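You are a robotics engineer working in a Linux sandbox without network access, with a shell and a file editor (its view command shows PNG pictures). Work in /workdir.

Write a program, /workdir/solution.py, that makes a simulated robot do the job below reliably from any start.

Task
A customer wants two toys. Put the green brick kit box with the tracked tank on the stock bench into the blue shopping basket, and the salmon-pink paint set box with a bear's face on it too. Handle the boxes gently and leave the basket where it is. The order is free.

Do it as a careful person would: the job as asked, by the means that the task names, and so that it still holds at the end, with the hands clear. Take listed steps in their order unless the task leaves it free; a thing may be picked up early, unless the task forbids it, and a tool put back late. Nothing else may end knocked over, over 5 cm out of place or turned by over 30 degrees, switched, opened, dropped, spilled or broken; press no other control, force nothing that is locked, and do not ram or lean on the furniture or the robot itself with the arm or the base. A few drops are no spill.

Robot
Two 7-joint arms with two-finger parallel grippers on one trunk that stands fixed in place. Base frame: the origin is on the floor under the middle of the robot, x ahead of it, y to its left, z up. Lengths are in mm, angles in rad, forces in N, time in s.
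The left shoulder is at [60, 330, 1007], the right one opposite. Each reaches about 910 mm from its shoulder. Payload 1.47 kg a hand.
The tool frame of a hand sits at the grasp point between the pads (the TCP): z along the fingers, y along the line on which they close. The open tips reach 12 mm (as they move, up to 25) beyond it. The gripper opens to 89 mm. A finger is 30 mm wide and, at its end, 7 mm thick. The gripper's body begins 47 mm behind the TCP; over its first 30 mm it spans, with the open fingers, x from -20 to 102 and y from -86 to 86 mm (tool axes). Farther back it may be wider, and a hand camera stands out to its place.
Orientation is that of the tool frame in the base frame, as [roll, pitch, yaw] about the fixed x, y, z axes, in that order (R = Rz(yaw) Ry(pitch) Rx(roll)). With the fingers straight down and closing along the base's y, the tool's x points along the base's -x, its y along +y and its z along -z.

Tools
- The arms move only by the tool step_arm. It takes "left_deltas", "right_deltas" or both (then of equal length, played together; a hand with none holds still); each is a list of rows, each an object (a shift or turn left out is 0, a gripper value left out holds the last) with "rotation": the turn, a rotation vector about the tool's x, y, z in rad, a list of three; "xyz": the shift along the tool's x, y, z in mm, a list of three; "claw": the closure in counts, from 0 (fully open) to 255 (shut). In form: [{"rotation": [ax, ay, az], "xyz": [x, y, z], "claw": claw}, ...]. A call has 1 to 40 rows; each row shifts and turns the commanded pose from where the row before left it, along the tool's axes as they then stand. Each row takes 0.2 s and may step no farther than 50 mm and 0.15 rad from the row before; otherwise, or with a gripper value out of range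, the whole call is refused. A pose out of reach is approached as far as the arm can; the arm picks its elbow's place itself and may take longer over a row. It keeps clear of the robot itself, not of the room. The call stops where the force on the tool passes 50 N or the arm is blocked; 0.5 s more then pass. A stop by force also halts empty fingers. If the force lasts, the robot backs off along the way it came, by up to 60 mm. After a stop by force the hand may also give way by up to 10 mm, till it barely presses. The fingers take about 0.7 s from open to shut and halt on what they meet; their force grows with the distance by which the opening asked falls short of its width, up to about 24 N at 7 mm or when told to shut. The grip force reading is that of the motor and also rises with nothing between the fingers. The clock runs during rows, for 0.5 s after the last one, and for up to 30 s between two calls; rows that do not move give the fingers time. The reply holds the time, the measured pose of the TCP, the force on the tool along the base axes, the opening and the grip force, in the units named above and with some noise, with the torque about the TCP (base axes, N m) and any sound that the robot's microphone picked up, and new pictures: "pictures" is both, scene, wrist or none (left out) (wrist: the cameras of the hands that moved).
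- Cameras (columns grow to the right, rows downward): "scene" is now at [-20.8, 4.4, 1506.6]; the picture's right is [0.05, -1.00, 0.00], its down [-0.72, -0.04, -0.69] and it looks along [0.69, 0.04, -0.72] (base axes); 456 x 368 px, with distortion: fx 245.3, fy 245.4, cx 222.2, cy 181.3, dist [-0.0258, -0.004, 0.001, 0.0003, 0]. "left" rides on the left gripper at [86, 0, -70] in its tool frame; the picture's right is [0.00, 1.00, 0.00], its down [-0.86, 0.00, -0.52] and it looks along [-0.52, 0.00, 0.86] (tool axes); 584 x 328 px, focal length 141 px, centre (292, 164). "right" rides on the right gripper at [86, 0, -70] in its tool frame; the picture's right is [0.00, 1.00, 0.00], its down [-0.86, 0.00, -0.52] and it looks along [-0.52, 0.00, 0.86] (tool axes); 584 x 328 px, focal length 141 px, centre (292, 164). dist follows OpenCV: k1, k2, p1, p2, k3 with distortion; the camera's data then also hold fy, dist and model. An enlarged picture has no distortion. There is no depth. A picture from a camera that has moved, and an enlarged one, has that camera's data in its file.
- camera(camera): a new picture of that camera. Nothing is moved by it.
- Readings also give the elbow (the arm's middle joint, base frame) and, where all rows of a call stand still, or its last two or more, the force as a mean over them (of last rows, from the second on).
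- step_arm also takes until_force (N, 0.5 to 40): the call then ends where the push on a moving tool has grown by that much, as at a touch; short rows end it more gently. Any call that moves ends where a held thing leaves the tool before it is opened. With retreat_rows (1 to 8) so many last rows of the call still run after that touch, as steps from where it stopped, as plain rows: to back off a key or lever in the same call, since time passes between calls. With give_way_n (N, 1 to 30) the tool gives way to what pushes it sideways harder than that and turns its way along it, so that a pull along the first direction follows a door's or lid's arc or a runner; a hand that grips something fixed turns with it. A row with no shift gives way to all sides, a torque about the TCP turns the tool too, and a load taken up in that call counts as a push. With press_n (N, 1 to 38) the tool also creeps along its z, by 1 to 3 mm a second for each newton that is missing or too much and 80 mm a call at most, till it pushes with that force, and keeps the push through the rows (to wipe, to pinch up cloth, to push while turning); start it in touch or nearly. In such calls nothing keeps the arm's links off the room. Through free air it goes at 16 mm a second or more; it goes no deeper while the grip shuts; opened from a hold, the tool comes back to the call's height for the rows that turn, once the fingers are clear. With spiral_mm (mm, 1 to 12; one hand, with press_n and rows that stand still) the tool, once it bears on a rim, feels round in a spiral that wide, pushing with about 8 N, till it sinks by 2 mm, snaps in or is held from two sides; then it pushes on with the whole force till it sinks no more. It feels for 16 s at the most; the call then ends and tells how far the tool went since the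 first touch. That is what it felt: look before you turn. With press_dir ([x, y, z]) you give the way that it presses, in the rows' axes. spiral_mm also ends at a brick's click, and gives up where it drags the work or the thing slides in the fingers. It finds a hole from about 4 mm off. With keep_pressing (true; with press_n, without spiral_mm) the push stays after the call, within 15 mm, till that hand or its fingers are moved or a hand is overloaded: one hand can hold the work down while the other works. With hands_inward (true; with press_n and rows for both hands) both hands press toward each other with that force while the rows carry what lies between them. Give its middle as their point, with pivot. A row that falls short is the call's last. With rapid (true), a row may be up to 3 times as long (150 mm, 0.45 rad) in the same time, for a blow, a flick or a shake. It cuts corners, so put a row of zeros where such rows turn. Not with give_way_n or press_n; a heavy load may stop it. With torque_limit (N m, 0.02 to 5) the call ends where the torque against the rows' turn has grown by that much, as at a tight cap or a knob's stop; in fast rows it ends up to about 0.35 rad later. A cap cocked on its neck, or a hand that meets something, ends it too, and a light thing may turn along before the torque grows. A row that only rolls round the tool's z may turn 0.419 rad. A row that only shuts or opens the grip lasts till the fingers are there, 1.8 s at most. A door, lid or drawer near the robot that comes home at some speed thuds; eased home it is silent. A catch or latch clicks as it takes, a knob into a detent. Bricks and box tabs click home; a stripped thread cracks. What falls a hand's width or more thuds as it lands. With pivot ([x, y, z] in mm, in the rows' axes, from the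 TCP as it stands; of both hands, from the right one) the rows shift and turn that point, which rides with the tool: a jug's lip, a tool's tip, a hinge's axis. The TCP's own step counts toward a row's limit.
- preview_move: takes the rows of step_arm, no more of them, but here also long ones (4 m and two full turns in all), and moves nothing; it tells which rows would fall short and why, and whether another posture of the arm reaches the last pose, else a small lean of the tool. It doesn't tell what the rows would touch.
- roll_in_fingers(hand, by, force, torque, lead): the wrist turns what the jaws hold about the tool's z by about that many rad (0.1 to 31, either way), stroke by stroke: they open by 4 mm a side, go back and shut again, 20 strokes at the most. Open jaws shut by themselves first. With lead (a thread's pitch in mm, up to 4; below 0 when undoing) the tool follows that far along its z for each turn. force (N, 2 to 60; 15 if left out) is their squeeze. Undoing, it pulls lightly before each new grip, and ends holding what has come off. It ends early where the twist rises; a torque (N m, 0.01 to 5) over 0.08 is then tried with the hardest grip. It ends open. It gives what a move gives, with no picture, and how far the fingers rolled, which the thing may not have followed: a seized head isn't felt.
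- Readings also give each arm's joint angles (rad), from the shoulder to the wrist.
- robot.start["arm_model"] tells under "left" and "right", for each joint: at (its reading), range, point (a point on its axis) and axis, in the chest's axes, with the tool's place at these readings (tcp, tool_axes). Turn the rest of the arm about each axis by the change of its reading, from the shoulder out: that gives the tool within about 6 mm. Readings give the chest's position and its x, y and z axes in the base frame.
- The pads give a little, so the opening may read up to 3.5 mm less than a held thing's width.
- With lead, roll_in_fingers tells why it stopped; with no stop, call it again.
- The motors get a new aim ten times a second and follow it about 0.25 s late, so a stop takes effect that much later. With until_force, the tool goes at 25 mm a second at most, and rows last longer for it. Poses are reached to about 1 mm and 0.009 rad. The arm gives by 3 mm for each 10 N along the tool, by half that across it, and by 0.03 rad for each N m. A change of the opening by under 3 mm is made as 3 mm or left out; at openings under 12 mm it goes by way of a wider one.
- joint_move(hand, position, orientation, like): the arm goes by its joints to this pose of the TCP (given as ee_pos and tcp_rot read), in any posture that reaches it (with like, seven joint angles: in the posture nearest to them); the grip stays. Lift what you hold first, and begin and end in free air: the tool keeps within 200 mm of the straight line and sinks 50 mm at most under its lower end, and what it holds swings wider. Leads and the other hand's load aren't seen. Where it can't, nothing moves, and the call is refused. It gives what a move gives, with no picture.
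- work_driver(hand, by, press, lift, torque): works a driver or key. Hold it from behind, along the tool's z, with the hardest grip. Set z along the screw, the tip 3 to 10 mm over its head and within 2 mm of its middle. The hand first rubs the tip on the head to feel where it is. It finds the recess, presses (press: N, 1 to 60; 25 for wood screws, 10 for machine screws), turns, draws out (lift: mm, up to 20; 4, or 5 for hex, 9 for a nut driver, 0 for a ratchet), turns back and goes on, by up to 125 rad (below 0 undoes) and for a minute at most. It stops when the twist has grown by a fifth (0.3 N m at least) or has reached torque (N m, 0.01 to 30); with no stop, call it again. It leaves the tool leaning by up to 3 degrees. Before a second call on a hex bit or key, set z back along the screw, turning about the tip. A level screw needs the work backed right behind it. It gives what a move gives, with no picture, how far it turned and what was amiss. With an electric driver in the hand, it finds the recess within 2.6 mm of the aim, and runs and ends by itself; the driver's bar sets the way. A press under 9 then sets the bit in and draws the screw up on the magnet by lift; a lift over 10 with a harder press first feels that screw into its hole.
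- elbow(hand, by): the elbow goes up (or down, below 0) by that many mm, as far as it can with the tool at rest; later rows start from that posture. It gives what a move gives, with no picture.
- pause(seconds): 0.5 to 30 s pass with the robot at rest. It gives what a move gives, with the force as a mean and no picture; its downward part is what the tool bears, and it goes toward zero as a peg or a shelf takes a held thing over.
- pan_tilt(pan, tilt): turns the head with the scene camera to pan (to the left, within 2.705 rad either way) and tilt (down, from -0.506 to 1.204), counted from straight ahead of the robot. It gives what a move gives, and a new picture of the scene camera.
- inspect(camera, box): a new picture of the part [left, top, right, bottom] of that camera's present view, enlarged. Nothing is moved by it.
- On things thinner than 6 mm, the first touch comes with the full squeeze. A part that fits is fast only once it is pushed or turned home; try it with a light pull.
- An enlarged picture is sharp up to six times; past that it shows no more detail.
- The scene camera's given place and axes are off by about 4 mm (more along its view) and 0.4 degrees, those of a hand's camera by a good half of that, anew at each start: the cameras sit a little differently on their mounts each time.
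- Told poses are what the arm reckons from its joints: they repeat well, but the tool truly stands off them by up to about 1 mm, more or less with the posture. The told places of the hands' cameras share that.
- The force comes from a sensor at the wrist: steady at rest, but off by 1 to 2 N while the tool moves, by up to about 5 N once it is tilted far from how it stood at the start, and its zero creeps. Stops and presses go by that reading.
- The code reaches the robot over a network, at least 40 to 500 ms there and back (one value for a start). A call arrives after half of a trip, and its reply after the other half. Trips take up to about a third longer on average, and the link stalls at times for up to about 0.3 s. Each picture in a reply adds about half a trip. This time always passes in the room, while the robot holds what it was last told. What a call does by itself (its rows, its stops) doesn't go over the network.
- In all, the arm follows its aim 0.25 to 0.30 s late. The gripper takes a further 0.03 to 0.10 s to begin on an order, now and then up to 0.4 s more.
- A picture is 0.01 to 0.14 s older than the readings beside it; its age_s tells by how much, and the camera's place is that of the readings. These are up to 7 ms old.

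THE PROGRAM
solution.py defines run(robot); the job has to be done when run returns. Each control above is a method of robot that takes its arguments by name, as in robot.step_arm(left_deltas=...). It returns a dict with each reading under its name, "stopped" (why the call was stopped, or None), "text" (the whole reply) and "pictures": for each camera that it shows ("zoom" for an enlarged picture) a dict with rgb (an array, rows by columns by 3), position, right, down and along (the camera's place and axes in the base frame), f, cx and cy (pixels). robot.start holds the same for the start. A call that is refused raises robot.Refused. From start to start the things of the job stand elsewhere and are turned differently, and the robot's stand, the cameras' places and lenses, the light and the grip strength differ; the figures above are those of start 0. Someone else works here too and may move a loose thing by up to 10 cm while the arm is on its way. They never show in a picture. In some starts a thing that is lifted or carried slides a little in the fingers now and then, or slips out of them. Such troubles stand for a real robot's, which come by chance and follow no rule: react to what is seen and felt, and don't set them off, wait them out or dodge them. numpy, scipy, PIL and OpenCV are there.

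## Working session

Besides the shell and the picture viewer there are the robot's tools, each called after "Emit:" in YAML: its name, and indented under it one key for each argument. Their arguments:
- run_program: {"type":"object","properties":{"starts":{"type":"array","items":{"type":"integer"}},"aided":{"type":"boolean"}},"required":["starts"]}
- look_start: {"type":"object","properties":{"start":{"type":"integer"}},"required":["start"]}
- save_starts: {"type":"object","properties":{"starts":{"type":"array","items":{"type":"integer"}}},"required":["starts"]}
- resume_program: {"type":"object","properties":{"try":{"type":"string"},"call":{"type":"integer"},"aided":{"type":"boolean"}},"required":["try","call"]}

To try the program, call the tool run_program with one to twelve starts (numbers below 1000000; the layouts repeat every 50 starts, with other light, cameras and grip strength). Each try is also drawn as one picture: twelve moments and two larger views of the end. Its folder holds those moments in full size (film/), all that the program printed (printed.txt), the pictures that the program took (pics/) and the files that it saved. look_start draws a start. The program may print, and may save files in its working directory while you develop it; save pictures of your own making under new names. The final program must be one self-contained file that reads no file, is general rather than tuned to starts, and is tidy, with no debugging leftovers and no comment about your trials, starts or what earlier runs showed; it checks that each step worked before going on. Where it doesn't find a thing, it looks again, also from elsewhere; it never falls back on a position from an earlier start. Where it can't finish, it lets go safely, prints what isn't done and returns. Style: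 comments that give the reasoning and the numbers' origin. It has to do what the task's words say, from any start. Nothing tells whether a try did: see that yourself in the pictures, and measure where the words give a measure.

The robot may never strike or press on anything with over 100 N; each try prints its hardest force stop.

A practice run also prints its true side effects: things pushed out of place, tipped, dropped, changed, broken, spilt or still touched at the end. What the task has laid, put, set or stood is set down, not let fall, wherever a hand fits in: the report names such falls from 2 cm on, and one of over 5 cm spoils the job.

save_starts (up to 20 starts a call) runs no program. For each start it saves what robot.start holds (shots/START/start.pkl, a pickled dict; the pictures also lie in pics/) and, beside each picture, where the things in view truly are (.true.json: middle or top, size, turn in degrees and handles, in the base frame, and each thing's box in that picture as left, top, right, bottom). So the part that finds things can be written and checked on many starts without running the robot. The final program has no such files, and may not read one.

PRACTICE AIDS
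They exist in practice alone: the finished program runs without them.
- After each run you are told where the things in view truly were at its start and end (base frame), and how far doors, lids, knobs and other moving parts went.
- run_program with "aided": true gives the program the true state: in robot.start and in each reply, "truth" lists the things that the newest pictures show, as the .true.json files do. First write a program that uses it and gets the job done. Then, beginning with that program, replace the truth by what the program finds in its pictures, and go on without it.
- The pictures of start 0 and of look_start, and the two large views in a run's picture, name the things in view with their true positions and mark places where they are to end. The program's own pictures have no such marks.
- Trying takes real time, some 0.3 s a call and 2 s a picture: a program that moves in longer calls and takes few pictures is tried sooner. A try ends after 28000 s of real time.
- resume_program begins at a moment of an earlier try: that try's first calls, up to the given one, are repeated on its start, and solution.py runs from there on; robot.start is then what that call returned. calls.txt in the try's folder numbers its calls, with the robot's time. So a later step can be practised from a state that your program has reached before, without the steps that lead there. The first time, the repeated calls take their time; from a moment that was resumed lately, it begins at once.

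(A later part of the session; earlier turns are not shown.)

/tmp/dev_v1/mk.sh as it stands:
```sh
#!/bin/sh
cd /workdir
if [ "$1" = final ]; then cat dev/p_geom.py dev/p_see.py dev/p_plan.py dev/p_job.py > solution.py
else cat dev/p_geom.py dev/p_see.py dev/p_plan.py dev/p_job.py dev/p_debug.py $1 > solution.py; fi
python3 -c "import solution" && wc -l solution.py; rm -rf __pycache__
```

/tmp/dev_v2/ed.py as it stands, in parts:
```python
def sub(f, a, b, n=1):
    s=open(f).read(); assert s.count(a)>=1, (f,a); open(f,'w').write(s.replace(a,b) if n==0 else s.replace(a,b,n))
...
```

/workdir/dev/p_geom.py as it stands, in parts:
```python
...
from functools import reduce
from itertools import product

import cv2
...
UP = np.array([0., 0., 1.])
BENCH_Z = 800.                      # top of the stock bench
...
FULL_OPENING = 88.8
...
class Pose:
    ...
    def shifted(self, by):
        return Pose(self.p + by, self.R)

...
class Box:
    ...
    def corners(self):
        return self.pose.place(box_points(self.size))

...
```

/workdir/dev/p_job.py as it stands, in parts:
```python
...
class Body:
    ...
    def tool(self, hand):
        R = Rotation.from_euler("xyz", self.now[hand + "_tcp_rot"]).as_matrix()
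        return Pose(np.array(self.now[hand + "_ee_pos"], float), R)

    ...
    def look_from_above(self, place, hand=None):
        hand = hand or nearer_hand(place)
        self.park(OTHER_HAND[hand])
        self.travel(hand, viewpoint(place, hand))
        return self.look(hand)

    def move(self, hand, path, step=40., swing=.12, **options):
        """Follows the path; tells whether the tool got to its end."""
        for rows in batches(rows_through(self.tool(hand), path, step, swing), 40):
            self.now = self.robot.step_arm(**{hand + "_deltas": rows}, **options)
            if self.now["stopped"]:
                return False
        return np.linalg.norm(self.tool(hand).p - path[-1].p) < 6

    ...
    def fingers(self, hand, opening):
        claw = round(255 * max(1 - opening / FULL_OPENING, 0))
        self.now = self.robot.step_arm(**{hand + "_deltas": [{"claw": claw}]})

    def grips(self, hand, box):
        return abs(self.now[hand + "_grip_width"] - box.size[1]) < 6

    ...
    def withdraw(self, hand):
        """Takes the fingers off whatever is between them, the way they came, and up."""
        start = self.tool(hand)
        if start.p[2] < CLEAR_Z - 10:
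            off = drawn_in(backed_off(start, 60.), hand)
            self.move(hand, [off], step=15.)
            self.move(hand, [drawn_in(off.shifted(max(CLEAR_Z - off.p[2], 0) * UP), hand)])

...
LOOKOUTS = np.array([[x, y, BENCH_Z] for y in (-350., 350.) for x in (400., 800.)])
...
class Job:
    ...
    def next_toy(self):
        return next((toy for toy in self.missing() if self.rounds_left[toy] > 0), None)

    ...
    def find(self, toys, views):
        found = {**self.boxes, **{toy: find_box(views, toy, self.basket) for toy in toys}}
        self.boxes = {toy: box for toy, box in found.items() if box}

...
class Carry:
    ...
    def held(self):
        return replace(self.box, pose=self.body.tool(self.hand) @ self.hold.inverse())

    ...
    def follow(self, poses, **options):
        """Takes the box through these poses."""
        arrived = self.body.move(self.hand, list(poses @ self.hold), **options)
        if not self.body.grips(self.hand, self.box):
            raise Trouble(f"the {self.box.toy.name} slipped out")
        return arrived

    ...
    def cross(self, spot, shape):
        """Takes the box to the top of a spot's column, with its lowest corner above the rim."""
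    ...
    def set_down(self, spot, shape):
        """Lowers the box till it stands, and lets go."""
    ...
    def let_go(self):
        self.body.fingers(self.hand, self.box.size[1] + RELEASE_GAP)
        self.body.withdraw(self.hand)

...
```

```bash
cd /workdir && cat dev/p_plan.py dev/p_raise.py
```

```text
# ---------------------------------------------------------------------------
# Planning
#
# A box is gripped across its thickness from above and stays upright. It rises
# in a column over its place, crosses above the rim and sinks in a column in
# the basket. With the fingers straight down an arm reaches only 690 mm, so far
# places need a tilted hand, a grip nearer the box's end, or a box that leans
# toward the robot. Each of these has a cost, as has a narrow gap; the cheapest
# plan is taken.
# ---------------------------------------------------------------------------
PICK_GAP = 24.        # the fingers come down this much wider than the box ...
RELEASE_GAP = 12.     # ... and open by this much in the basket, where room is short
STATIONS = np.linspace(0, 1, 6)     # where a column is checked, from its foot to its top

# Shapes of a column: the box's sideways lean at the foot, and its lean and its shift toward the
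# shoulder at the top. The boxes tip at 14 degrees, so from 6 they settle back upright.
SHAPES = np.array([(*np.radians([foot, top]), 0) for foot in (0, 3, 6) for top in (0, 10, 20, 30) if top >= foot]
                  + [(0, 0, shift) for shift in (50, 100, 150)])


def hand_spheres(opening):
    """Spheres (x, y, z, radius in the tool frame) that cover the hand, from pictures of it."""
    side = opening / 2
    half = [(x, side + 6, z, 8) for x in (-9, 9) for z in (-10, 13)]                # finger
    half += [(0, side + 11, -27, 12), (0, side + 25, -44, 12), (0, side / 2 + 54, -62, 12)]  # linkage
    half += [(0, 28, -72, 27), (0, 18, -125, 37)]                                   # body
    middle = [(-42, 0, -103, 25), (90, 0, -86, 25), (0, 0, -190, 45), (0, 0, -250, 55)]  # block, camera, wrist
    return np.array(half + [(x, -y, z, r) for x, y, z, r in half] + middle, float)


def grips(box):
    """The ways to hold a box: for each tilt and place along it, the holds from deep to shallow."""
    length, _, height = box.size
    for tilt in np.radians([0, 15, 28, 38, 46, 53, 60]):
        for offset in length * np.array([0, .09, .18, .27]):
            # As deep as the hand allows, 5 mm short of its inner links (17 aside, 36 behind
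            # the TCP) and of its block (58 aside, 85 behind) where that is over the box.
            deepest = 36 * np.cos(tilt) - 17 * np.sin(tilt) - 5
            if offset + 58 * np.cos(tilt) + 85 * np.sin(tilt) < length / 2 + 12:
                deepest = min(deepest, 85 * np.cos(tilt) - 58 * np.sin(tilt) - 5)
            yield [Pose(np.array([-offset, 0, height - depth]), pointing(0., tilt))
                   for depth in np.arange(deepest, -3, -10)]


def grip_cost(box, hold):
    """A shallow grip leaves little room for sliding, and the pads hold about 0.4 N m."""
    return ((31 - box.size[2] + hold.p[2]) / 16) ** 2 + (hold.p[0] * box.toy.weight / 150) ** 2


def backed_off(tool, by=75.):
    """The pose from which the fingers come onto a box: above it and back along the fingers."""
    up = np.cross(tool.R[..., 1], np.cross(UP, tool.R[..., 1]))    # upward in the plane of the box
    return tool.shifted(by * unit(unit(up) - tool.R[..., 2]))


def column(size, spots, shapes, hand):
    """The poses of a box on its way up from upright spots; axes: spot, shape, station."""
    spots, (foot, top, shift), share = spots[:, None, None], shapes.T[..., None, None], STATIONS[:, None]
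    home = unit((SHOULDER[hand] - spots.p) * [1, 1, 0])
    axis, along = np.cross(UP, home), spots.R[..., 0]
    roll_axis = along * np.sign((axis * along).sum(-1, keepdims=True))
    R = turn(roll_axis * foot * (1 - share) + axis * top * share) @ spots.R
    z = spots.p[..., 2]
    return resting(size, spots.p + home * shift * share, z + (CARRY_Z - z) * STATIONS, R)


def nearer_hand(place):
    return "left" if place[1] > 0 else "right"


def wrist_place(tool, hand):
    """Where the wrist joint is, with the arm bent toward it the short way."""
    fingers = tool.R[..., 2]
    behind = tool.p - WRIST_BACK * fingers
    home = SHOULDER[hand] - behind
    return behind + WRIST_ASIDE * unit(home - fingers * (home * fingers).sum(-1, keepdims=True))


def arm_span(tool, hand):
    return np.linalg.norm(wrist_place(tool, hand) - SHOULDER[hand], axis=-1)


def drawn_in(tool, hand):
    """The pose, moved level toward the shoulder until it is well in reach."""
    while arm_span(tool, hand) > ARM_SPAN - 10 and np.hypot(*(tool.p - SHOULDER[hand])[:2]) > 300:
        tool = tool.shifted(5 * unit((SHOULDER[hand] - tool.p) * [1, 1, 0]))
    return tool


def forearm_points(tool, hand):
    """The wrist and two points toward the elbow, which stands up from the line to the shoulder."""
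    wrist = wrist_place(tool, hand)
    rise = np.sqrt(np.maximum(649 ** 2 - arm_span(tool, hand) ** 2, 0)) / 2
    elbow = (wrist + SHOULDER[hand]) / 2 + .7 * rise[..., None] * UP
    return np.stack([wrist + share * (elbow - wrist) for share in (0, .3, .6)], -2)


def reach_cost(tool, hand):
    """Grows toward the stretched arm and toward the folded one (which spans 140)."""
    span = arm_span(tool, hand)
    cost = (np.maximum(span - 585, 0) / 35) ** 2 + (np.maximum(290 - span, 0) / 50) ** 2
    return np.where(span > ARM_SPAN, np.inf, cost)


def twist_cost(place, yaw, hand):
    """The last joint turns 175 degrees either way from the camera facing outward."""
    outward = place - SHOULDER[hand]
    twist = np.abs(wrap(yaw - np.arctan2(outward[..., 1], outward[..., 0])))
    return np.where(twist > 2.1, np.inf, .15 * twist ** 2)


def gap_cost(gap):
    """Places are known to about 4 mm; from 28 on a gap is no concern."""
    return np.where(gap < 4, np.inf, (np.maximum(28 - gap, 0) / 9) ** 2)


def clearance(points, obstacles, radius=0.):
    return np.min([(thing.distance(points) - radius).min(-1) for thing in obstacles], 0)


def column_costs(box, spots, holds, hand, obstacles, picking):
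    """The cost of each spot with each hold, and the shape of column that gives it."""
    poses = column(box.size, spots, SHAPES, hand)
    edges = box_points(box.size, (5, 2, 4))
    gap = clearance(poses.place(edges), obstacles).min(-1)
    if picking:
        # It may stand as close to its neighbour as it likes, as long as it comes no closer.
        gap = gap + np.maximum(12 - clearance(box.pose.place(edges), obstacles), 0)
    base = gap_cost(gap) + twist_cost(spots.p, spots.yaw, hand)[:, None]
    # Should a leaning box slip, it lands on its side, which over the bench is the worse.
    base += SHAPES @ ([1e4, 20, .004] if picking else [50, 6, .01])
    spheres = hand_spheres(box.size[1] + (PICK_GAP if picking else RELEASE_GAP))
    costs = np.full((len(holds),) + base.shape, np.inf)
    open_ways = np.nonzero(np.isfinite(base))
    poses, base = poses[open_ways], base[open_ways]
    for cost, hold in zip(costs, holds):
        tool = poses @ hold
        total = base + reach_cost(tool, hand).max(-1)
        near = np.isfinite(total)
        foot = tool[near, 0]
        gap = clearance(forearm_points(foot, hand), obstacles, 55.)
        for pose in (foot, backed_off(foot, 35.)):
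            gap = np.minimum(gap, clearance(pose.place(spheres[:, :3]), obstacles, spheres[:, 3]))
        total[near] += .5 * gap_cost(gap + 4)
        cost[open_ways] = total
    return costs.min(-1).T, costs.argmin(-1).T


def basket_spots(size, basket):
    """Upright poses of a box all over the basket's floor, at least 6 mm from its edge."""
    spots = []
    for yaw in np.radians(np.arange(0, 360, 7.5 if size[0] > 2 * FLOOR_HALF[1] else 15.)):
        room = FLOOR_HALF - 6 - np.abs(yawed(yaw)[:2, :2]) @ size[:2] / 2
        if room.min() > 0:
            x, y = (np.linspace(-r, r, 1 + 2 * min(int(r / 6) + 1, 6)) for r in room)
            spots += [(a, b, yaw) for a in x for b in y]
    x, y, yaw = np.array(spots).T
    return basket.pose @ upright(x, y, 0., yaw)


def footprint_gaps(a, half_a, b, half_b):
    """The gap between each rectangle a and each rectangle b, along the best separating axis."""
    apart = b.p[None, :, :2] - a.p[:, None, :2]
    between = b.yaw[None, :] - a.yaw[:, None]
    cos, sin = np.abs(np.cos(between)), np.abs(np.sin(between))
    gaps = []
    for axes, own, other in ((a.R[:, None], half_a, half_b), (b.R[None, :], half_b, half_a)):
        for k in (0, 1):
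            gaps.append(np.abs((apart * axes[..., :2, k]).sum(-1)) - own[k] - other[k] * cos - other[1 - k] * sin)
    return np.max(gaps, 0)


@dataclass
class Pick:
    hand: str
    hold: Pose          # the tool in the box's frame
    pose: Pose          # the box once gripped, its x toward the hand camera's side
    shape: int
    cost: float


@dataclass
class Place:
    pick: Pick
    pose: Pose          # the box where it is to stand
    shape: int
    cost: float         # with that of the pick


def gripped_pose(box, hold, yaw):
    """The box turned to yaw about the point where it is held."""
    flip = np.pi * (np.abs(wrap(yaw - box.pose.yaw)) > np.pi / 2)
    point = (box.pose @ upright(0., 0., 0., flip) @ hold).p
    return Pose(point - yawed(yaw) @ hold.p, yawed(yaw))


def picks_of(box, hand, obstacles):
    """For each hold that can be taken, the cheapest way to take it."""
    # Open fingers fit over a box that is askew by up to 0.4 rad and turn it as they shut.
    # That brings a far box which stands across the arm into reach.
    askew = np.tile([0, -.2, .2, -.4, .4], 2)
    yaws = box.pose.yaw + askew + np.repeat([0, np.pi], 5)
    picks = []
    for holds in filter(None, grips(box)):
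        poses = gripped_pose(box, holds[0], yaws)
        costs, shapes = column_costs(box, poses, holds, hand, obstacles, True)
        costs += 35 * np.abs(askew)[:, None] + [grip_cost(box, hold) for hold in holds]
        k, h = np.unravel_index(costs.argmin(), costs.shape)
        if np.isfinite(costs[k, h]):
            picks.append(Pick(hand, holds[h], poses[k], shapes[k, h], costs[k, h]))
    return picks


def clear_of(spots, size, other):
    """The spots that another box leaves, and what their nearness to it costs."""
    # On top of a box that has fallen over in the basket there is room too, but the floor is better.
    rises = np.arange(0., 100., 10.)
    points = spots.place(box_points(size, (9, 3, 3)))[:, None] + rises[:, None, None] * UP
    costs = gap_cost(clearance(points, [other]) - 3) + 3 * rises
    free, lowest = np.isfinite(costs).any(1), np.isfinite(costs).argmax(1)
    return spots.shifted(rises[lowest, None] * UP)[free], costs[free, lowest[free]]


def places_of(box, picks, basket, others):
    """For each spot in the basket that one of these picks (of one hand) can serve, the cheapest way."""
    places, holds = [], [pick.hold for pick in picks]
    for spots in batches(basket_spots(box.size, basket)) if picks else []:
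        spots, crowding = clear_of(spots, box.size, *others) if others else (spots, np.zeros(len(spots)))
        if len(spots):
            costs, shapes = column_costs(box, spots, holds, picks[0].hand, [basket] + others, False)
            costs += crowding[:, None] + [pick.cost for pick in picks]
            places += [Place(picks[k], spots[s], shapes[s, k], costs[s, k])
                       for s, k in enumerate(costs.argmin(1)) if np.isfinite(costs[s, k])]
    return places


def stacked(poses):
    return Pose(np.array([pose.p for pose in poses]), np.array([pose.R for pose in poses]))


def leaving_room(plans, box, next_plans, next_box):
    """Each plan's cost together with that of the best plan that it leaves for the next box."""
    next_spots = stacked([plan.pose for plan in next_plans])
    fingers = Pose(stacked([plan.pose @ plan.pick.hold for plan in next_plans]).p, next_spots.R)
    finger_half = np.array([30., (next_box.size[1] + RELEASE_GAP) / 2 + 18])
    half, later = box.size[:2] / 2, []
    for spots in batches(stacked([plan.pose for plan in plans])):
        cost = (gap_cost(footprint_gaps(spots, half, next_spots, next_box.size[:2] / 2) - 3)
                + .5 * gap_cost(footprint_gaps(spots, half, fingers, finger_half) - 3))
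        later.append((cost + [plan.cost for plan in next_plans]).min(1))
    return np.concatenate(later) + [plan.cost for plan in plans]


def plans_for(box, basket, others):
    """All ways to bring a box into the basket with the nearer hand or, failing that, the other."""
    for hand in (nearer_hand(box.middle), OTHER_HAND[nearer_hand(box.middle)]):
        plans = places_of(box, picks_of(box, hand, [basket] + others), basket, others)
        if plans:
            break
    return plans


def best_plan(box, basket, others):
    """The cheapest way for this box that leaves room for one that is still to come; None if there is none."""
    plans = plans_for(box, basket, others)
    if not plans:
        return None
    costs = np.array([plan.cost for plan in plans])
    for other in others:
        later = [] if basket.holds(other) else plans_for(other, basket, [])
        if later:
            costs = np.minimum(leaving_room(plans, box, later, other), costs + 1000)
    return plans[costs.argmin()]


# ---------------------------------------------------------------------------
# Planning for a box that has fallen flat
#
# Lying, it is too wide for the gripper. So the open fingers push it along the
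# bench until its outer front corner juts over the edge. There the hand takes
# that corner from the side and swings the box up.
# ---------------------------------------------------------------------------
CORNER_INSET = np.array([18., 20.])     # from the corner to the TCP: the pads lie wholly on the box
# The hand at the edge is turned so far toward the bench that its body stays in front of
# it, and dips so far that its camera stays above it.
SIDE_YAW, SIDE_DIP = .17, .12
PUSHER = np.array([-15., 0., -10.])     # in the tool frame: where the fingers' flanks meet a box's top edge
PUSH_TILTS = np.radians([0, 20, 35, 50])
# The fingers come down 20 behind the box, push it through its stations, and go straight up.
PUSH_DETOUR = np.array([[20, 20, 20] + [0] * 7, [0] * 10, [200, 100] + [0] * 6 + [100, 200]])
PUSH_LIMIT = 45.                        # dearer plans would shove other goods about


def as_slab(box):
    """A lying box as a low upright one, whose x and y lie along the bench."""
    return Box(box.toy, box.size[[0, 2, 1]], upright(*box.middle[:2], BENCH_Z, box.pose.yaw))


def corner_grips(size, poses, hand):
    """For poses of a slab: how far it is turned outward, its sides ahead and across, and where to grip it."""
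    side = np.sign(SHOULDER[hand][1])
    quarters = np.round(poses.yaw / (np.pi / 2)).astype(int)
    yaw = poses.yaw - quarters * np.pi / 2
    sides = np.stack([size[quarters % 2], size[1 - quarters % 2]], -1)
    corner = (sides / 2 - CORNER_INSET) * [-1, side]
    place = poses.p + (yawed(yaw)[..., :2] @ corner[..., None])[..., 0] + size[2] / 2 * UP
    return side * yaw, sides, Pose(place, yawed(side * SIDE_YAW) @ turn([side * (SIDE_DIP - np.pi / 2), 0, 0]) @ FLIP)


def raising_costs(size, poses, hand, edge):
    """What it costs to raise a slab from these poses."""
    outward, sides, tool = corner_grips(size, poses, hand)
    # The lower finger's linkage, 22 to each side, has to pass in front of the edge, while the
    # box's middle stays well behind it. Folded to less than 228, the arm meets its own mount.
    cost = gap_cost(2 * (edge - 22 - tool.p[..., 0])) + gap_cost(poses.p[..., 0] - edge - 22)
    cost += .5 * gap_cost((arm_span(tool, hand) - 220) / 2)
    # A box that stands lower than 190 would take the hand down between the wall and the other box.
    cost += 20 * (sides[..., 1] < 190)
    # Turned outward by more than 0.5 rad, the box would be in the way of the hand's camera.
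    return cost + gap_cost(100 * (.54 - outward)) / 2 + gap_cost(100 * (outward + .4)) / 2


def swing_up(slab, hand, obstacles):
    """The box as it will stand, the tool's pose at the lying box, and its poses from there up."""
    outward, (length, height), grip = corner_grips(slab.size, slab.pose, hand)
    side, size = np.sign(SHOULDER[hand][1]), np.array([length, slab.size[2], height])
    hold = Pose(np.array([CORNER_INSET[0] - length / 2, 0, height - CORNER_INSET[1]]), pointing(0., SIDE_YAW - outward))
    # On its way up the box also slides back onto the bench, as far as there is room.
    ends = upright(slab.pose.p[0] + np.array([70., 35., 0.]), slab.pose.p[1], BENCH_Z, np.full(3, side * outward))
    end = ends[np.argmax(np.minimum(clearance(ends.place(box_points(size, (5, 2, 4))), obstacles), 30))]
    share = np.linspace(0, 1, 9)[:, None]
    R = end.R @ turn((1 - share) * [side * (SIDE_DIP - np.pi / 2), 0, 0])
    poses = on_bench(size, slab.pose.p + share ** 2 * (end.p - slab.pose.p), R)
    # It hovers by as much as the grip may be shallower than meant.
    return Box(slab.toy, size, end), grip, poses.shifted((4 + 14 * np.sin(share * np.pi / 2)) * UP) @ hold


def pushes(size, lengths):
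    """Pushes that a slab follows: its poses on the way, the fingers' place and yaw on it, and the effort."""
    face, drift, lever, length = (grid.ravel() for grid in np.meshgrid(
        np.arange(4), [-.3, -.15, 0, .15, .3], np.linspace(-1, 1, 7), lengths))
    depth, breadth = size[face % 2] / 2, size[1 - face % 2] / 2
    # The push may point 0.3 rad off square without slipping. It acts anywhere between the two
    # fingers, and turns the slab by its lever about the middle, against the friction at the ends.
    offset = lever * (breadth - 55)
    swing = (offset - depth * np.tan(drift)) / depth ** 2 * length
    swings = swing[:, None] * STATIONS
    chords = length[:, None] * STATIONS * np.sinc(swings / 2 / np.pi)
    heading = (face * np.pi / 2 + drift)[:, None] + swings / 2
    ways = upright(-chords * np.cos(heading), -chords * np.sin(heading), 0., swings)
    fingers = upright(0., 0., np.full(len(face), size[2]), face * np.pi / 2) @ upright(depth, offset, 0., 0 * depth)
    efforts = 5 + length / 100 + 3 * np.abs(drift) + 2 * np.abs(swing)
    gentle = np.abs(swing) < .8
    return ways[gentle], fingers[gentle], efforts[gentle]


def push_costs(slab, ways, fingers, hand, obstacles, clutter):
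    """The cost of each way of the slab with the fingers at their place on it, and the tool's poses for it."""
    outline = box_points(slab.size, (5, 5, 2))
    gaps = clearance(ways.place(outline), obstacles)
    costs = .3 * gap_cost(gaps[:, 1:].min(1) + np.maximum(14 - gaps[:, 0], 0))
    # Small things on the bench are in the way by the area that the slab or the fingers would sweep.
    contact = (ways @ fingers[:, None])[:, [0, 0, 0, 1, 2, 3, 4, 5, 5, 5]] @ upright(*PUSH_DETOUR, np.zeros(10))
    swept = beyond_outline(ways[:, 1:].inverse().place(clutter), slab.size[:2] / 2 + 5) < 0
    under_fingers = beyond_outline(contact[:, 2].inverse().place(clutter) - [10, 0, 0], [25, 55]) < 0
    costs += .5 * swept.any(1).sum(1) + .15 * under_fingers.sum(1)
    R = pointing(0., PUSH_TILTS)
    tool = contact[:, None] @ Pose(-R @ PUSHER, R)[:, None]
    spheres = hand_spheres(FULL_OPENING)
    gap = np.minimum(clearance(tool.place(spheres[:, :3]), obstacles, spheres[:, 3]),
                     clearance(forearm_points(tool, hand), obstacles, 55.))
    arm = (reach_cost(tool, hand) + .5 * gap_cost(gap) + twist_cost(tool.p, tool.yaw, hand)).max(-1) + PUSH_TILTS
    return costs + arm.min(1), tool[np.arange(len(arm)), arm.argmin(1)]


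def best_push(slab, hand, obstacles, edge, clutter):
    """The first of up to two pushes after which a slab can be raised, as the tool's poses, and the whole cost."""
    ways, fingers, efforts = pushes(slab.size, [15, 30, 50, 80, 120, 180])
    firsts = [(0., slab.pose, None)]
    for chosen in batches(np.arange(len(ways)), 50):
        moved = slab.pose @ ways[chosen]
        costs, tools = push_costs(slab, moved, fingers[chosen], hand, obstacles, clutter)
        costs += efforts[chosen] + gap_cost(moved.p[:, -1, 0] - edge - 22)
        firsts += [(costs[k], moved[k, -1], tools[k]) for k in np.flatnonzero(np.isfinite(costs))]
    ways, fingers, efforts = pushes(slab.size, np.arange(10, 560, 8))
    best = None, PUSH_LIMIT
    for cost, start, path in sorted(firsts, key=lambda first: first[0]):
        totals = cost + efforts + raising_costs(slab.size, start @ ways[:, -1], hand, edge)
        chosen = np.argsort(totals)[:min(60, (totals < best[1]).sum())]
        if len(chosen):
            costs, tools = push_costs(slab, start @ ways[chosen], fingers[chosen], hand, obstacles, clutter)
            costs += totals[chosen]
            if costs.min() < best[1]:
                best = tools[costs.argmin()] if path is None else path, costs.min()
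    return best
```

```bash
cd /workdir && cat dev/p_job.py; cat dev/mk.sh dev/p_debug.py dev/summ.sh dev/pr.sh dev/rec.sh
```

```text
# ---------------------------------------------------------------------------
# Moving
# ---------------------------------------------------------------------------
CLEAR_Z = RIM_Z + 90.       # with the TCP this high, the whole hand passes over everything
PARK_JOINTS = [-.6, -.6, 0, 1.9, 0, 1.4, -.6]       # elbow up, all joints far from their stops


class Trouble(Exception):
    """A step didn't work; the bench has to be looked over anew."""


class Impasse(Trouble):
    """There is no step to take, unless a new look shows things differently."""


def rows_through(start, path, step, swing):
    """step_arm's rows for straight moves through the poses of a path."""
    rows, at = [], start
    for goal in path:
        rotvec = Rotation.from_matrix(at.R.T @ goal.R).as_rotvec()
        count = int(max(np.linalg.norm(goal.p - at.p) / step, np.linalg.norm(rotvec) / swing)) + 1
        for k in range(count):
            axes = at.R @ turn(rotvec * k / count)
            rows.append({"xyz": ((goal.p - at.p) @ axes / count).tolist(), "rotation": (rotvec / count).tolist()})
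        at = goal
    return rows


def glide(start, goal, hand, count=6):
    """Tool poses from start to goal that turn the way round on which the last joint has no stop."""
    def split(tool):
        back = -tool.R[:, 2]
        lean = np.cross(UP, back) / np.sinc(np.arccos(np.clip(back[2], -1, 1)) / np.pi)
        level = Pose(tool.p, turn(-lean) @ tool.R)
        outward = np.arctan2(*(tool.p - SHOULDER[hand])[1::-1])
        return np.concatenate([tool.p, lean, [outward + wrap(level.yaw - outward)]])

    x = np.linspace(split(start), split(goal), count + 1)[1:]
    return Pose(x[:, :3], turn(x[:, 3:6]) @ yawed(x[:, 6]) @ FLIP)


def viewpoint(target, hand):
    """A pose from which the hand's camera looks down on a place, as steeply as the reach allows."""
    toward = (target - SHOULDER[hand]) * [1, 1, 0]
    # The camera sits 86 ahead of the TCP and looks 31 degrees back from the fingers.
    tool = Pose(np.append(target[:2], RIM_Z + 200), pointing(np.arctan2(toward[1], toward[0]), .7))
    return drawn_in(tool.shifted(-50 * unit(toward)), hand)


class Body:
    """The robot, with its latest readings."""

    def __init__(self, robot):
        self.robot, self.now = robot, robot.start
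        # At the start all three cameras see the bare bench.
        self.wood = {name: View(picture).wood for name, picture in robot.start["pictures"].items()}

    def tool(self, hand):
        R = Rotation.from_euler("xyz", self.now[hand + "_tcp_rot"]).as_matrix()
        return Pose(np.array(self.now[hand + "_ee_pos"], float), R)

    def look(self, camera):
        return View(self.robot.camera(camera=camera)["pictures"][camera], self.wood.get(camera))

    def look_with_head(self, pan=0., tilt=.75):
        self.now = self.robot.pan_tilt(pan=pan, tilt=tilt)
        return View(self.now["pictures"]["scene"], self.wood.get("scene"))

    def look_from_above(self, place, hand=None):
        hand = hand or nearer_hand(place)
        self.park(OTHER_HAND[hand])
        self.travel(hand, viewpoint(place, hand))
        return self.look(hand)

    def move(self, hand, path, step=40., swing=.12, **options):
        """Follows the path; tells whether the tool got to its end."""
        for rows in batches(rows_through(self.tool(hand), path, step, swing), 40):
            self.now = self.robot.step_arm(**{hand + "_deltas": rows}, **options)
            if self.now["stopped"]:
                return False
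        return np.linalg.norm(self.tool(hand).p - path[-1].p) < 6

    def reaches(self, hand, path):
        """Whether the arm could follow the path; nothing moves."""
        rows = rows_through(self.tool(hand), path, 1000., np.pi)
        return "fall short" not in self.robot.preview_move(**{hand + "_deltas": rows})["text"]

    def fingers(self, hand, opening):
        claw = round(255 * max(1 - opening / FULL_OPENING, 0))
        self.now = self.robot.step_arm(**{hand + "_deltas": [{"claw": claw}]})

    def grips(self, hand, box):
        return abs(self.now[hand + "_grip_width"] - box.size[1]) < 6

    def travel(self, hand, goal):
        """Takes the empty hand to a pose, over the top of everything."""
        start = self.tool(hand)
        rise = max(CLEAR_Z - goal.p[2], 0) * UP
        over = drawn_in(goal.shifted(rise), hand)
        return self.move(hand, [drawn_in(pose, hand) for pose in glide(start, over, hand)] + [goal])

    def withdraw(self, hand):
        """Takes the fingers off whatever is between them, the way they came, and up."""
        start = self.tool(hand)
        if start.p[2] < CLEAR_Z - 10:
            off = drawn_in(backed_off(start, 60.), hand)
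            self.move(hand, [off], step=15.)
            self.move(hand, [drawn_in(off.shifted(max(CLEAR_Z - off.p[2], 0) * UP), hand)])

    def park(self, hand):
        """Takes the hand out to the side, where the head sees past it."""
        goal = Pose(np.array([330., np.copysign(520., SHOULDER[hand][1]), 1270.]), pointing(0., .4))
        if np.linalg.norm(self.tool(hand).p - goal.p) < 10:
            return
        self.withdraw(hand)
        if self.tool(hand).p[2] < CLEAR_Z + 60:
            self.travel(hand, goal)
        try:
            self.now = self.robot.joint_move(hand=hand, position=goal.p.tolist(), like=PARK_JOINTS,
                                             orientation=Rotation.from_matrix(goal.R).as_euler("xyz").tolist())
        except self.robot.Refused:
            self.travel(hand, goal)


# ---------------------------------------------------------------------------
# The job
# ---------------------------------------------------------------------------
TOYS = (BRICK_KIT, PAINT_SET)       # the long box first: it has the fewer places in the basket
ROUNDS = 12                         # steps with one toy before it is given up
LOOKOUTS = np.array([[x, y, BENCH_Z] for y in (-350., 350.) for x in (400., 800.)])


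def apart(box, other):
    """How far a box's corners are from those of the other; a half turn makes no difference."""
    return np.linalg.norm(box.corners[:, None] - other.corners, axis=-1).min(1).max()


class Job:
    def __init__(self, robot):
        self.body = Body(robot)
        self.basket = None
        self.boxes = {}
        self.rounds_left = dict.fromkeys(TOYS, ROUNDS)

    def run(self):
        """Looks, takes one step with the next toy, and looks again, till both are seen in the basket."""
        while True:
            self.survey()
            toy = self.next_toy()
            if toy is None:
                break
            self.rounds_left[toy] -= 1
            try:
                self.advance(toy)
            except Trouble as trouble:
                print("Looking again:", trouble)
                if isinstance(trouble, Impasse):
                    self.rounds_left[toy] -= ROUNDS // 3
        for hand in SHOULDER:
            self.body.park(hand)
        for toy in self.missing():
            print(f"Not done: the {toy.name} is not in the basket.")

    def advance(self, toy):
        if toy not in self.boxes:
            raise Impasse(f"the {toy.name if self.basket else 'basket'} isn't in sight")
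        if self.boxes[toy].stands:
            self.deliver(toy)
        else:
            self.stand_up(toy)

    def next_toy(self):
        return next((toy for toy in self.missing() if self.rounds_left[toy] > 0), None)

    def missing(self):
        return [toy for toy in TOYS if toy not in self.boxes or not self.basket.holds(self.boxes[toy])]

    def others(self, toy):
        return [box for box in self.boxes.values() if box.toy is not toy]

    def survey(self):
        """Finds the basket and the boxes anew: with the head, then from above the basket and the next box."""
        body = self.body
        hand = "right" if self.next_toy() is BRICK_KIT else "left"
        self.boxes = {}
        for side in SHOULDER:
            body.park(side)
        for pan in (0., .5, -.5):
            views = [body.look_with_head(pan)]
            self.basket = find_basket(views[0])
            if self.basket:
                break
        else:
            return
        views.append(body.look_from_above(self.basket.pose.p, hand))
        self.basket, _ = fit_handles(handle_points(views[1]), self.basket.pose, 25., .08)
        self.find(TOYS, views)
        toy = self.next_toy()
        if toy:
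            places = [self.boxes[toy].middle] if toy in self.boxes else LOOKOUTS
            self.find([toy], views + [body.look_from_above(place) for place in places])

    def find(self, toys, views):
        found = {**self.boxes, **{toy: find_box(views, toy, self.basket) for toy in toys}}
        self.boxes = {toy: box for toy, box in found.items() if box}

    def stand_up(self, toy):
        """One step toward standing a fallen box up: a push toward the bench's edge, or raising it there."""
        box, obstacles = self.boxes[toy], [self.basket] + self.others(toy)
        if abs(box.pose.R[2, 1]) < np.cos(.14):
            raise Impasse(f"the {toy.name} rests on something that a push would drag along")
        slab, hand = as_slab(box), nearer_hand(box.middle)
        # From over the bench, so that the cupboard's wooden front isn't taken for its top.
        view = self.body.look_from_above(np.array([430., box.middle[1], BENCH_Z]))
        edge, clutter = bench_around(view, box)
        path, cost = best_push(slab, hand, obstacles, edge, clutter)
        self.body.fingers(hand, FULL_OPENING)
        if raising_costs(slab.size, slab.pose, hand, edge) < cost:
            self.swing(hand, *swing_up(slab, hand, obstacles))
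        elif path is not None:
            self.push(hand, path)
        else:
            raise Impasse(f"the {toy.name} lies where it can't be stood up")

    def push(self, hand, path):
        body = self.body
        if not (body.travel(hand, path[0]) and body.move(hand, [path[2]], until_force=4)):
            raise Trouble("the fingers didn't get down behind the fallen box")
        slid = body.move(hand, list(path[3:-2]), until_force=8)      # a box slides at 2 N
        body.move(hand, [body.tool(hand).shifted(path.p[-1] - path.p[-3])], until_force=8)
        if not slid:
            raise Trouble("the fallen box doesn't slide")

    def swing(self, hand, box, grip, path):
        body = self.body
        aside = grip.shifted(-65 * grip.R[:, 2])
        above = aside.shifted((RIM_Z - BENCH_Z) * UP)
        if not (body.travel(hand, above) and body.reaches(hand, [aside, grip, *path])):
            raise Impasse("the hand doesn't reach the fallen box's corner")
        if not body.move(hand, [aside, grip], until_force=4):
            raise Trouble("the fingers didn't get round the fallen box's corner")
        body.fingers(hand, 0.)
        raised = body.grips(hand, box) and body.move(hand, list(path), step=15., swing=.06)
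        if raised:
            body.move(hand, [path[-1].shifted(-35 * UP)], until_force=6)
        elif body.grips(hand, box):
            body.move(hand, [*path[path.p[:, 2] < body.tool(hand).p[2]][::-1], grip], step=15., swing=.06)
        body.fingers(hand, FULL_OPENING)
        if not raised:
            raise Trouble("the fallen box didn't come up")

    def deliver(self, toy):
        plan = self.approach(toy)
        pick = plan.pick
        carry = Carry(self.body, pick, replace(self.boxes[toy], pose=pick.pose), self.basket)
        try:
            carry.lift()
            carry.cross(plan.pose, plan.shape)
            self.check_basket(pick.hand)
            carry.set_down(plan.pose, plan.shape)
        except Trouble:
            carry.put_back()
            raise
        self.boxes[toy] = replace(carry.box, pose=plan.pose)

    def approach(self, toy):
        """Brings the open fingers astride the box; returns the plan for it."""
        body = self.body
        for _ in range(4):
            box = self.boxes[toy]
            plan = best_plan(box, self.basket, self.others(toy))
            if plan is None:
                raise Impasse(f"the {toy.name} can't be brought into the basket from where it is")
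            hand, grip = plan.pick.hand, plan.pick.pose @ plan.pick.hold
            body.park(OTHER_HAND[hand])
            body.fingers(hand, FULL_OPENING)
            if not body.travel(hand, drawn_in(backed_off(grip, 110.), hand)):
                raise Trouble("the hand didn't get over the box")
            # From here the hand's camera tells the box's place to about 3 mm.
            views = [body.look(hand)]
            seen, _ = refit_box(views, box, self.basket, 25., .2)
            if agreement(views, seen, self.basket) < .55:
                raise Trouble(f"the {toy.name} is no longer where it was")
            self.boxes[toy] = seen
            if apart(seen, box) < 5:
                break
        else:
            raise Trouble(f"the {toy.name} doesn't stay in one place")
        if abs(wrap(2 * (plan.pick.pose.yaw - box.pose.yaw))) < .1:
            body.fingers(hand, box.size[1] + PICK_GAP)
        if not (body.move(hand, [drawn_in(backed_off(grip, 65.), hand)]) and body.move(hand, [grip], until_force=4)):
            raise Trouble("the fingers met something on their way down")
        views = [body.look(hand)]
        if agreement(views, box, self.basket) < .5:
            raise Trouble(f"the {toy.name} is not between the fingers")
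        return plan

    def check_basket(self, hand):
        points = np.concatenate([handle_points(self.body.look(camera)) for camera in ("scene", hand)])
        _, here = fit_handles(points, self.basket.pose, 10., .03)
        _, elsewhere = fit_handles(points, self.basket.pose, 110., .6)
        if elsewhere > 1.2 * here:
            raise Trouble("the basket has been moved")


class Carry:
    """One box on its way in one hand."""

    def __init__(self, body, pick, box, basket):
        self.body, self.pick, self.hand, self.basket = body, pick, pick.hand, basket
        self.box, self.hold = box, pick.hold
        self.way_up = None
        self.first_sight = None

    def held(self):
        return replace(self.box, pose=self.body.tool(self.hand) @ self.hold.inverse())

    def column(self, spot, shape):
        return column(self.box.size, spot[None], SHAPES[[shape]], self.hand)[0, 0]

    def follow(self, poses, **options):
        """Takes the box through these poses."""
        arrived = self.body.move(self.hand, list(poses @ self.hold), **options)
        if not self.body.grips(self.hand, self.box):
            raise Trouble(f"the {self.box.toy.name} slipped out")
        return arrived

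    def check_grip(self):
        """Sees how the box has slid in the fingers since they shut on it."""
        tool = self.body.tool(self.hand)
        seen = refit_held(self.body.look(self.hand), self.held(), tool, self.basket)
        sight = seen.pose.inverse() @ tool
        if self.first_sight is None:
            self.first_sight = sight
        hold = sight @ self.first_sight.inverse() @ self.pick.hold
        if apart(replace(seen, pose=tool @ hold.inverse()), self.held()) > 6:
            self.hold = hold

    def lift(self):
        body, hand = self.body, self.hand
        body.fingers(hand, 0.)
        if not body.grips(hand, self.box):
            raise Trouble(f"the fingers missed the {self.box.toy.name}")
        self.check_grip()
        self.way_up = self.column(self.pick.pose, self.pick.shape)
        if not (self.follow(self.way_up[:1].shifted(15 * UP), step=8.) and self.follow(self.way_up[1:], step=25.)):
            raise Trouble(f"the {self.box.toy.name} didn't come up")
        self.check_grip()

    def cross(self, spot, shape):
        """Takes the box to the top of a spot's column, with its lowest corner above the rim."""
        top = self.column(spot, shape)[-1]
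        poses = glide(self.body.tool(self.hand), top @ self.hold, self.hand) @ self.hold.inverse()
        poses = resting(self.box.size, poses.p, CARRY_Z, poses.R)
        if not self.follow(poses, step=30., swing=.08):
            raise Trouble(f"the {self.box.toy.name} didn't get over its place")
        self.check_grip()

    def set_down(self, spot, shape):
        """Lowers the box till it stands, and lets go."""
        self.way_up = self.column(spot, shape)
        way_down = self.way_up[-2::-1]
        way_down.p[-1, 2] -= 40
        arrived = self.follow(way_down, until_force=5)
        # A box that slides on the way down touches early, by 35 mm at the most: the pads' depth.
        if arrived or not self.body.now["stopped"] or self.held().corners[:, 2].min() > spot.p[2] + 35:
            raise Trouble(f"the {self.box.toy.name} didn't come to stand on the floor")
        self.let_go()

    def let_go(self):
        self.body.fingers(self.hand, self.box.size[1] + RELEASE_GAP)
        self.body.withdraw(self.hand)

    def put_back(self):
        """After trouble: a box that is still held goes back to where it stood."""
        if self.body.grips(self.hand, self.box):
            higher = self.way_up[self.way_up.p[:, 2] > self.held().pose.p[2]]
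            if len(higher.p):
                self.follow(higher, step=25.)
            self.cross(self.pick.pose, self.pick.shape)
            self.set_down(self.pick.pose, self.pick.shape)
        elif self.way_up is None:
            self.body.fingers(self.hand, FULL_OPENING)
        self.body.withdraw(self.hand)


def run(robot):
    Job(robot).run()
#!/bin/sh
cd /workdir
if [ "$1" = final ]; then cat dev/p_geom.py dev/p_see.py dev/p_plan.py dev/p_raise.py dev/p_job.py > solution.py
else cat dev/p_geom.py dev/p_see.py dev/p_plan.py dev/p_raise.py dev/p_job.py dev/p_debug.py $1 > solution.py; fi
python3 -c "import solution" && wc -l solution.py; rm -rf __pycache__


# ---- development instrumentation (not part of the final program) ----
import pickle, time, traceback
np.set_printoptions(precision=1, suppress=True)
LOG, TRUTH = [], {}
class Spy:
    def __init__(s, robot):
        s.r, s.start, s.Refused = robot, robot.start, robot.Refused
        s.now = robot.start; s.n = 0
        s.note('start', {}, robot.start)
    def note(s, name, kw, r):
        import sys as _s
        f = _s._getframe(2); st = []
        while f and len(st) < 5:
            st.append(f.f_code.co_name); f = f.f_back
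        tag = '<'.join(x for x in st if x not in ('move', 'run', 'follow', 'look', 'deliver', '<module>', '<listcomp>'))
        for t in r.get('truth', []): TRUTH[t['name']] = t
        if 'clock' in r and 'left_ee_pos' in r: s.now = r
        if r.get('pictures'):
            LOG.append(dict(tag=tag, n=s.n, pictures=r['pictures'], truth=dict(TRUTH), seen=[t['name'] for t in r.get('truth', [])],
                            now={k: v for k, v in s.now.items() if k not in ('pictures', 'truth', 'arm_model')}))
        hands = [h for h in SHOULDER if (h + '_deltas' in kw or kw.get('hand') == h) and name != 'preview_move']
        for h in hands:
            print(f"{s.n:3d} {r['clock']:6.1f} {h[0]} {tag[:26]:26s}", np.round(r[h+'_ee_pos']).astype(int).tolist(), 'F', r[h+'_wrist_force'], 'w', r[h+'_grip_width'], r[h+'_finger_force'],
                  'el', np.round(r[h+'_elbow']).astype(int).tolist(), 'q7 %.1f' % r[h+'_joint angles'][6], r['stopped'] or '', *[l for l in r['text'].split('\n') if 'sound' in l or 'short' in l])
        if 'truth' in r and r.get('pictures') and name != 'start':
            print('        truth', [(t['name'][:5], t['centre'], t['yaw'], t['tilt']) for t in r['truth'] if 'kit' in t['name'] or 'shopping' in t['name']])
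    def __getattr__(s, name):
        def call(**kw):
            r = getattr(s.r, name)(**kw); s.n += 1
            s.note(name, kw, r); return r
        return call
def _d(b): return 'None' if b is None else f"{b.middle if isinstance(b, Box) else b.pose.p} yaw {np.degrees(b.pose.yaw):.1f} tilt {np.degrees(np.arccos(np.clip(b.pose.R[2,2],-1,1))):.0f}" + (f" h{b.size[2]:.0f}" if isinstance(b, Box) else '')
def _wrap(owner, name, after):
    fn = owner[name] if isinstance(owner, dict) else getattr(owner, name)
    def w(*a, **k):
        r = fn(*a, **k); after(r, *a); return r
    if isinstance(owner, dict): owner[name] = w
    else: setattr(owner, name, w)
_wrap(Job, 'survey', lambda r, j: print('SURVEY basket', _d(j.basket), *['| ' + t.colour + ' ' + _d(b) for t, b in j.boxes.items()]))
_wrap(globals(), 'agreement', lambda r, v, b, k: r > .2 and print(f'        agree {r:.2f} {b.toy.colour} {len(v)}v', _d(b)))
_wrap(globals(), 'fit_handles', lambda r, p, g, *a: a[1] != np.pi / 6 and print(f'        handles {r[1]:.0f}/{len(p)}', _d(r[0])))
_wrap(globals(), 'best_plan', lambda p, box, k, o: p and print('PLAN', box.toy.colour, p.pick.hand, 'cost %.1f/%.1f' % (p.pick.cost, p.cost), 'tilt', np.degrees(np.arccos(-p.pick.hold.R[2, 2])).round(), p.pick.hold.p.round(), 'askew', wrap(2 * (p.pick.pose.yaw - box.pose.yaw)).round(2) / 2, (SHAPES[[p.pick.shape, p.shape]] * [57.3, 57.3, 1]).round().tolist(), (k.pose.inverse() @ p.pose).p.round()[:2], np.degrees((k.pose.inverse() @ p.pose).yaw).round()))
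_wrap(Carry, 'check_grip', lambda r, c: print('        grip slid', c.hold.p - c.pick.hold.p, 'turn %.1f' % np.degrees(Rotation.from_matrix(c.hold.R @ c.pick.hold.R.T).as_rotvec()[1]), 'low %.0f' % c.held().corners[:, 2].min(), _d(c.held())))
_wrap(globals(), 'best_push', lambda r, slab, hand, o, edge, cl: print('PLAN push', _d(slab), 'edge %.0f' % edge, 'now %.1f' % raising_costs(slab.size, slab.pose, hand, edge), 'push %.1f' % r[1], r[0] and (r[0].p[2], r[0].p[-3], np.degrees([r[0][0].yaw, r[0][-1].yaw, np.arccos(min(1, -r[0].R[0, 2, 2]))]))))
_run = run
def run(robot):
    try:
        _run(Spy(robot))
    except Exception:
        traceback.print_exc(file=__import__('sys').stdout)
    finally:
        pickle.dump(LOG, open('log2.pkl', 'wb'))
        print('\n' * 3 + ' ' * 3000)
#!/bin/bash
# compact digest of runs: plans, slides, troubles
for d in $(ls -dv runs/$1*); do echo "== $d"; python3 - "$d" <<'PY'
import sys,re
last=None
for l in open(sys.argv[1]+'/printed.txt'):
    l=l.rstrip()
    if l.startswith('PLAN'):
        k=re.sub(r'cost \S+','',l)
        if k!=last: print('  ',re.sub(r'\s+',' ',l)[5:].replace('.0','')[:110])
        last=k
    elif l.startswith(('Looking','Not done','Traceback','DROP')) or 'Error' in l: print('  !!',l[:150])
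    elif 'left the tool' in l or 'sound' in l or 'short' in l or 'blocked' in l: print('  **',re.sub(r'\s+',' ',l)[:60],'…',l[-70:])
    elif 'grip slid' in l and '[0. 0. 0.]' not in l:
        k=l.split('low')[0]
        if k!=last: print('   ~',re.sub(r'\s+',' ',l)[:52])
        last=k
PY
done
#!/bin/bash
# printed log of a run, squeezed; args: run, first line, last line
grep -v '^ *$' runs/$1*/printed.txt | grep -v 'truth\|handles\| park<\|agree' | tr -s ' ' | sed 's/ el \[[^]]*\]//; s/<_run[^ ]*//; s/stopped in row/stop/; s/the force on the tool changed by as much as was asked.*/touch/' | cut -c1-170 | sed -n "${2:-1},${3:-200}p"
#!/bin/bash
# digest of a recovery run
for r in "$@"; do echo "== $r"; dev/pr.sh $r 1 400 | grep 'PLAN push\|Looking\|Not done\|Error\|SURVEY\|push<\| swing<\|stop' | grep -v 'travel<\|approach\|set_down' | sed 's/array//g; s/SURVEY basket[^|]*//; s/<stand_up[^ ]*//; s/ q7.*[0-9] $//; s/\. /  /g' | tr -s ' ' | cut -c1-150; done
```

```bash
cd /workdir && cp -r dev /tmp/dev_v3 && cat dev/ed.py && python3 - <<'E'
import sys; sys.path.insert(0,'dev')
from ed import *
sub(J,'''        toy = self.next_toy()
        if toy:
            places = [self.boxes[toy].middle] if toy in self.boxes else LOOKOUTS
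            self.find([toy], views + [body.look_from_above(place) for place in places])
''','''        toy = self.next_toy()
        if toy in self.boxes:
            self.find([toy], views + [body.look_from_above(self.boxes[toy].middle)])
        if toy and toy not in self.boxes:
            self.find([toy], views + [body.look_from_above(place) for place in LOOKOUTS])
''')
sub(J,'''        """After trouble: a box that is still held goes back to where it stood."""
        if self.body.grips(self.hand, self.box):
            higher = self.way_up[self.way_up.p[:, 2] > self.held().pose.p[2]]
            if len(higher.p):
                self.follow(higher, step=25.)
            self.cross(self.pick.pose, self.pick.shape)
            self.set_down(self.pick.pose, self.pick.shape)
        elif self.way_up is None:
            self.body.fingers(self.hand, FULL_OPENING)
        self.body.withdraw(self.hand)
''','''        """After trouble: a box that is still held goes back to where it stood, or else straight down."""
        body, hand = self.body, self.hand
        if body.grips(hand, self.box):
            try:
                higher = self.way_up[self.way_up.p[:, 2] > self.held().pose.p[2]]
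                if len(higher):
                    self.follow(higher, step=25.)
                self.cross(self.pick.pose, self.pick.shape)
                self.set_down(self.pick.pose, self.pick.shape)
            except Trouble:
                if body.grips(hand, self.box):
                    height = self.held().corners[:, 2].min() - BENCH_Z
                    body.move(hand, [body.tool(hand).shifted(-(height + 40) * UP)], until_force=5)
                    self.let_go()
        elif self.way_up is None:
            body.fingers(hand, FULL_OPENING)
        body.withdraw(hand)
''')
sub(G,'from itertools import product\n','')
E
grep -n "product" dev/p_*.py | head; dev/mk.sh
```

```text
def sub(f, a, b, n=1):
    s=open(f).read(); assert s.count(a)>=1, (f,a); open(f,'w').write(s.replace(a,b) if n==0 else s.replace(a,b,n))
P='dev/p_plan.py'; G='dev/p_geom.py'; J='dev/p_job.py'; S='dev/p_see.py'; D='dev/p_debug.py'
1314 solution.py
```

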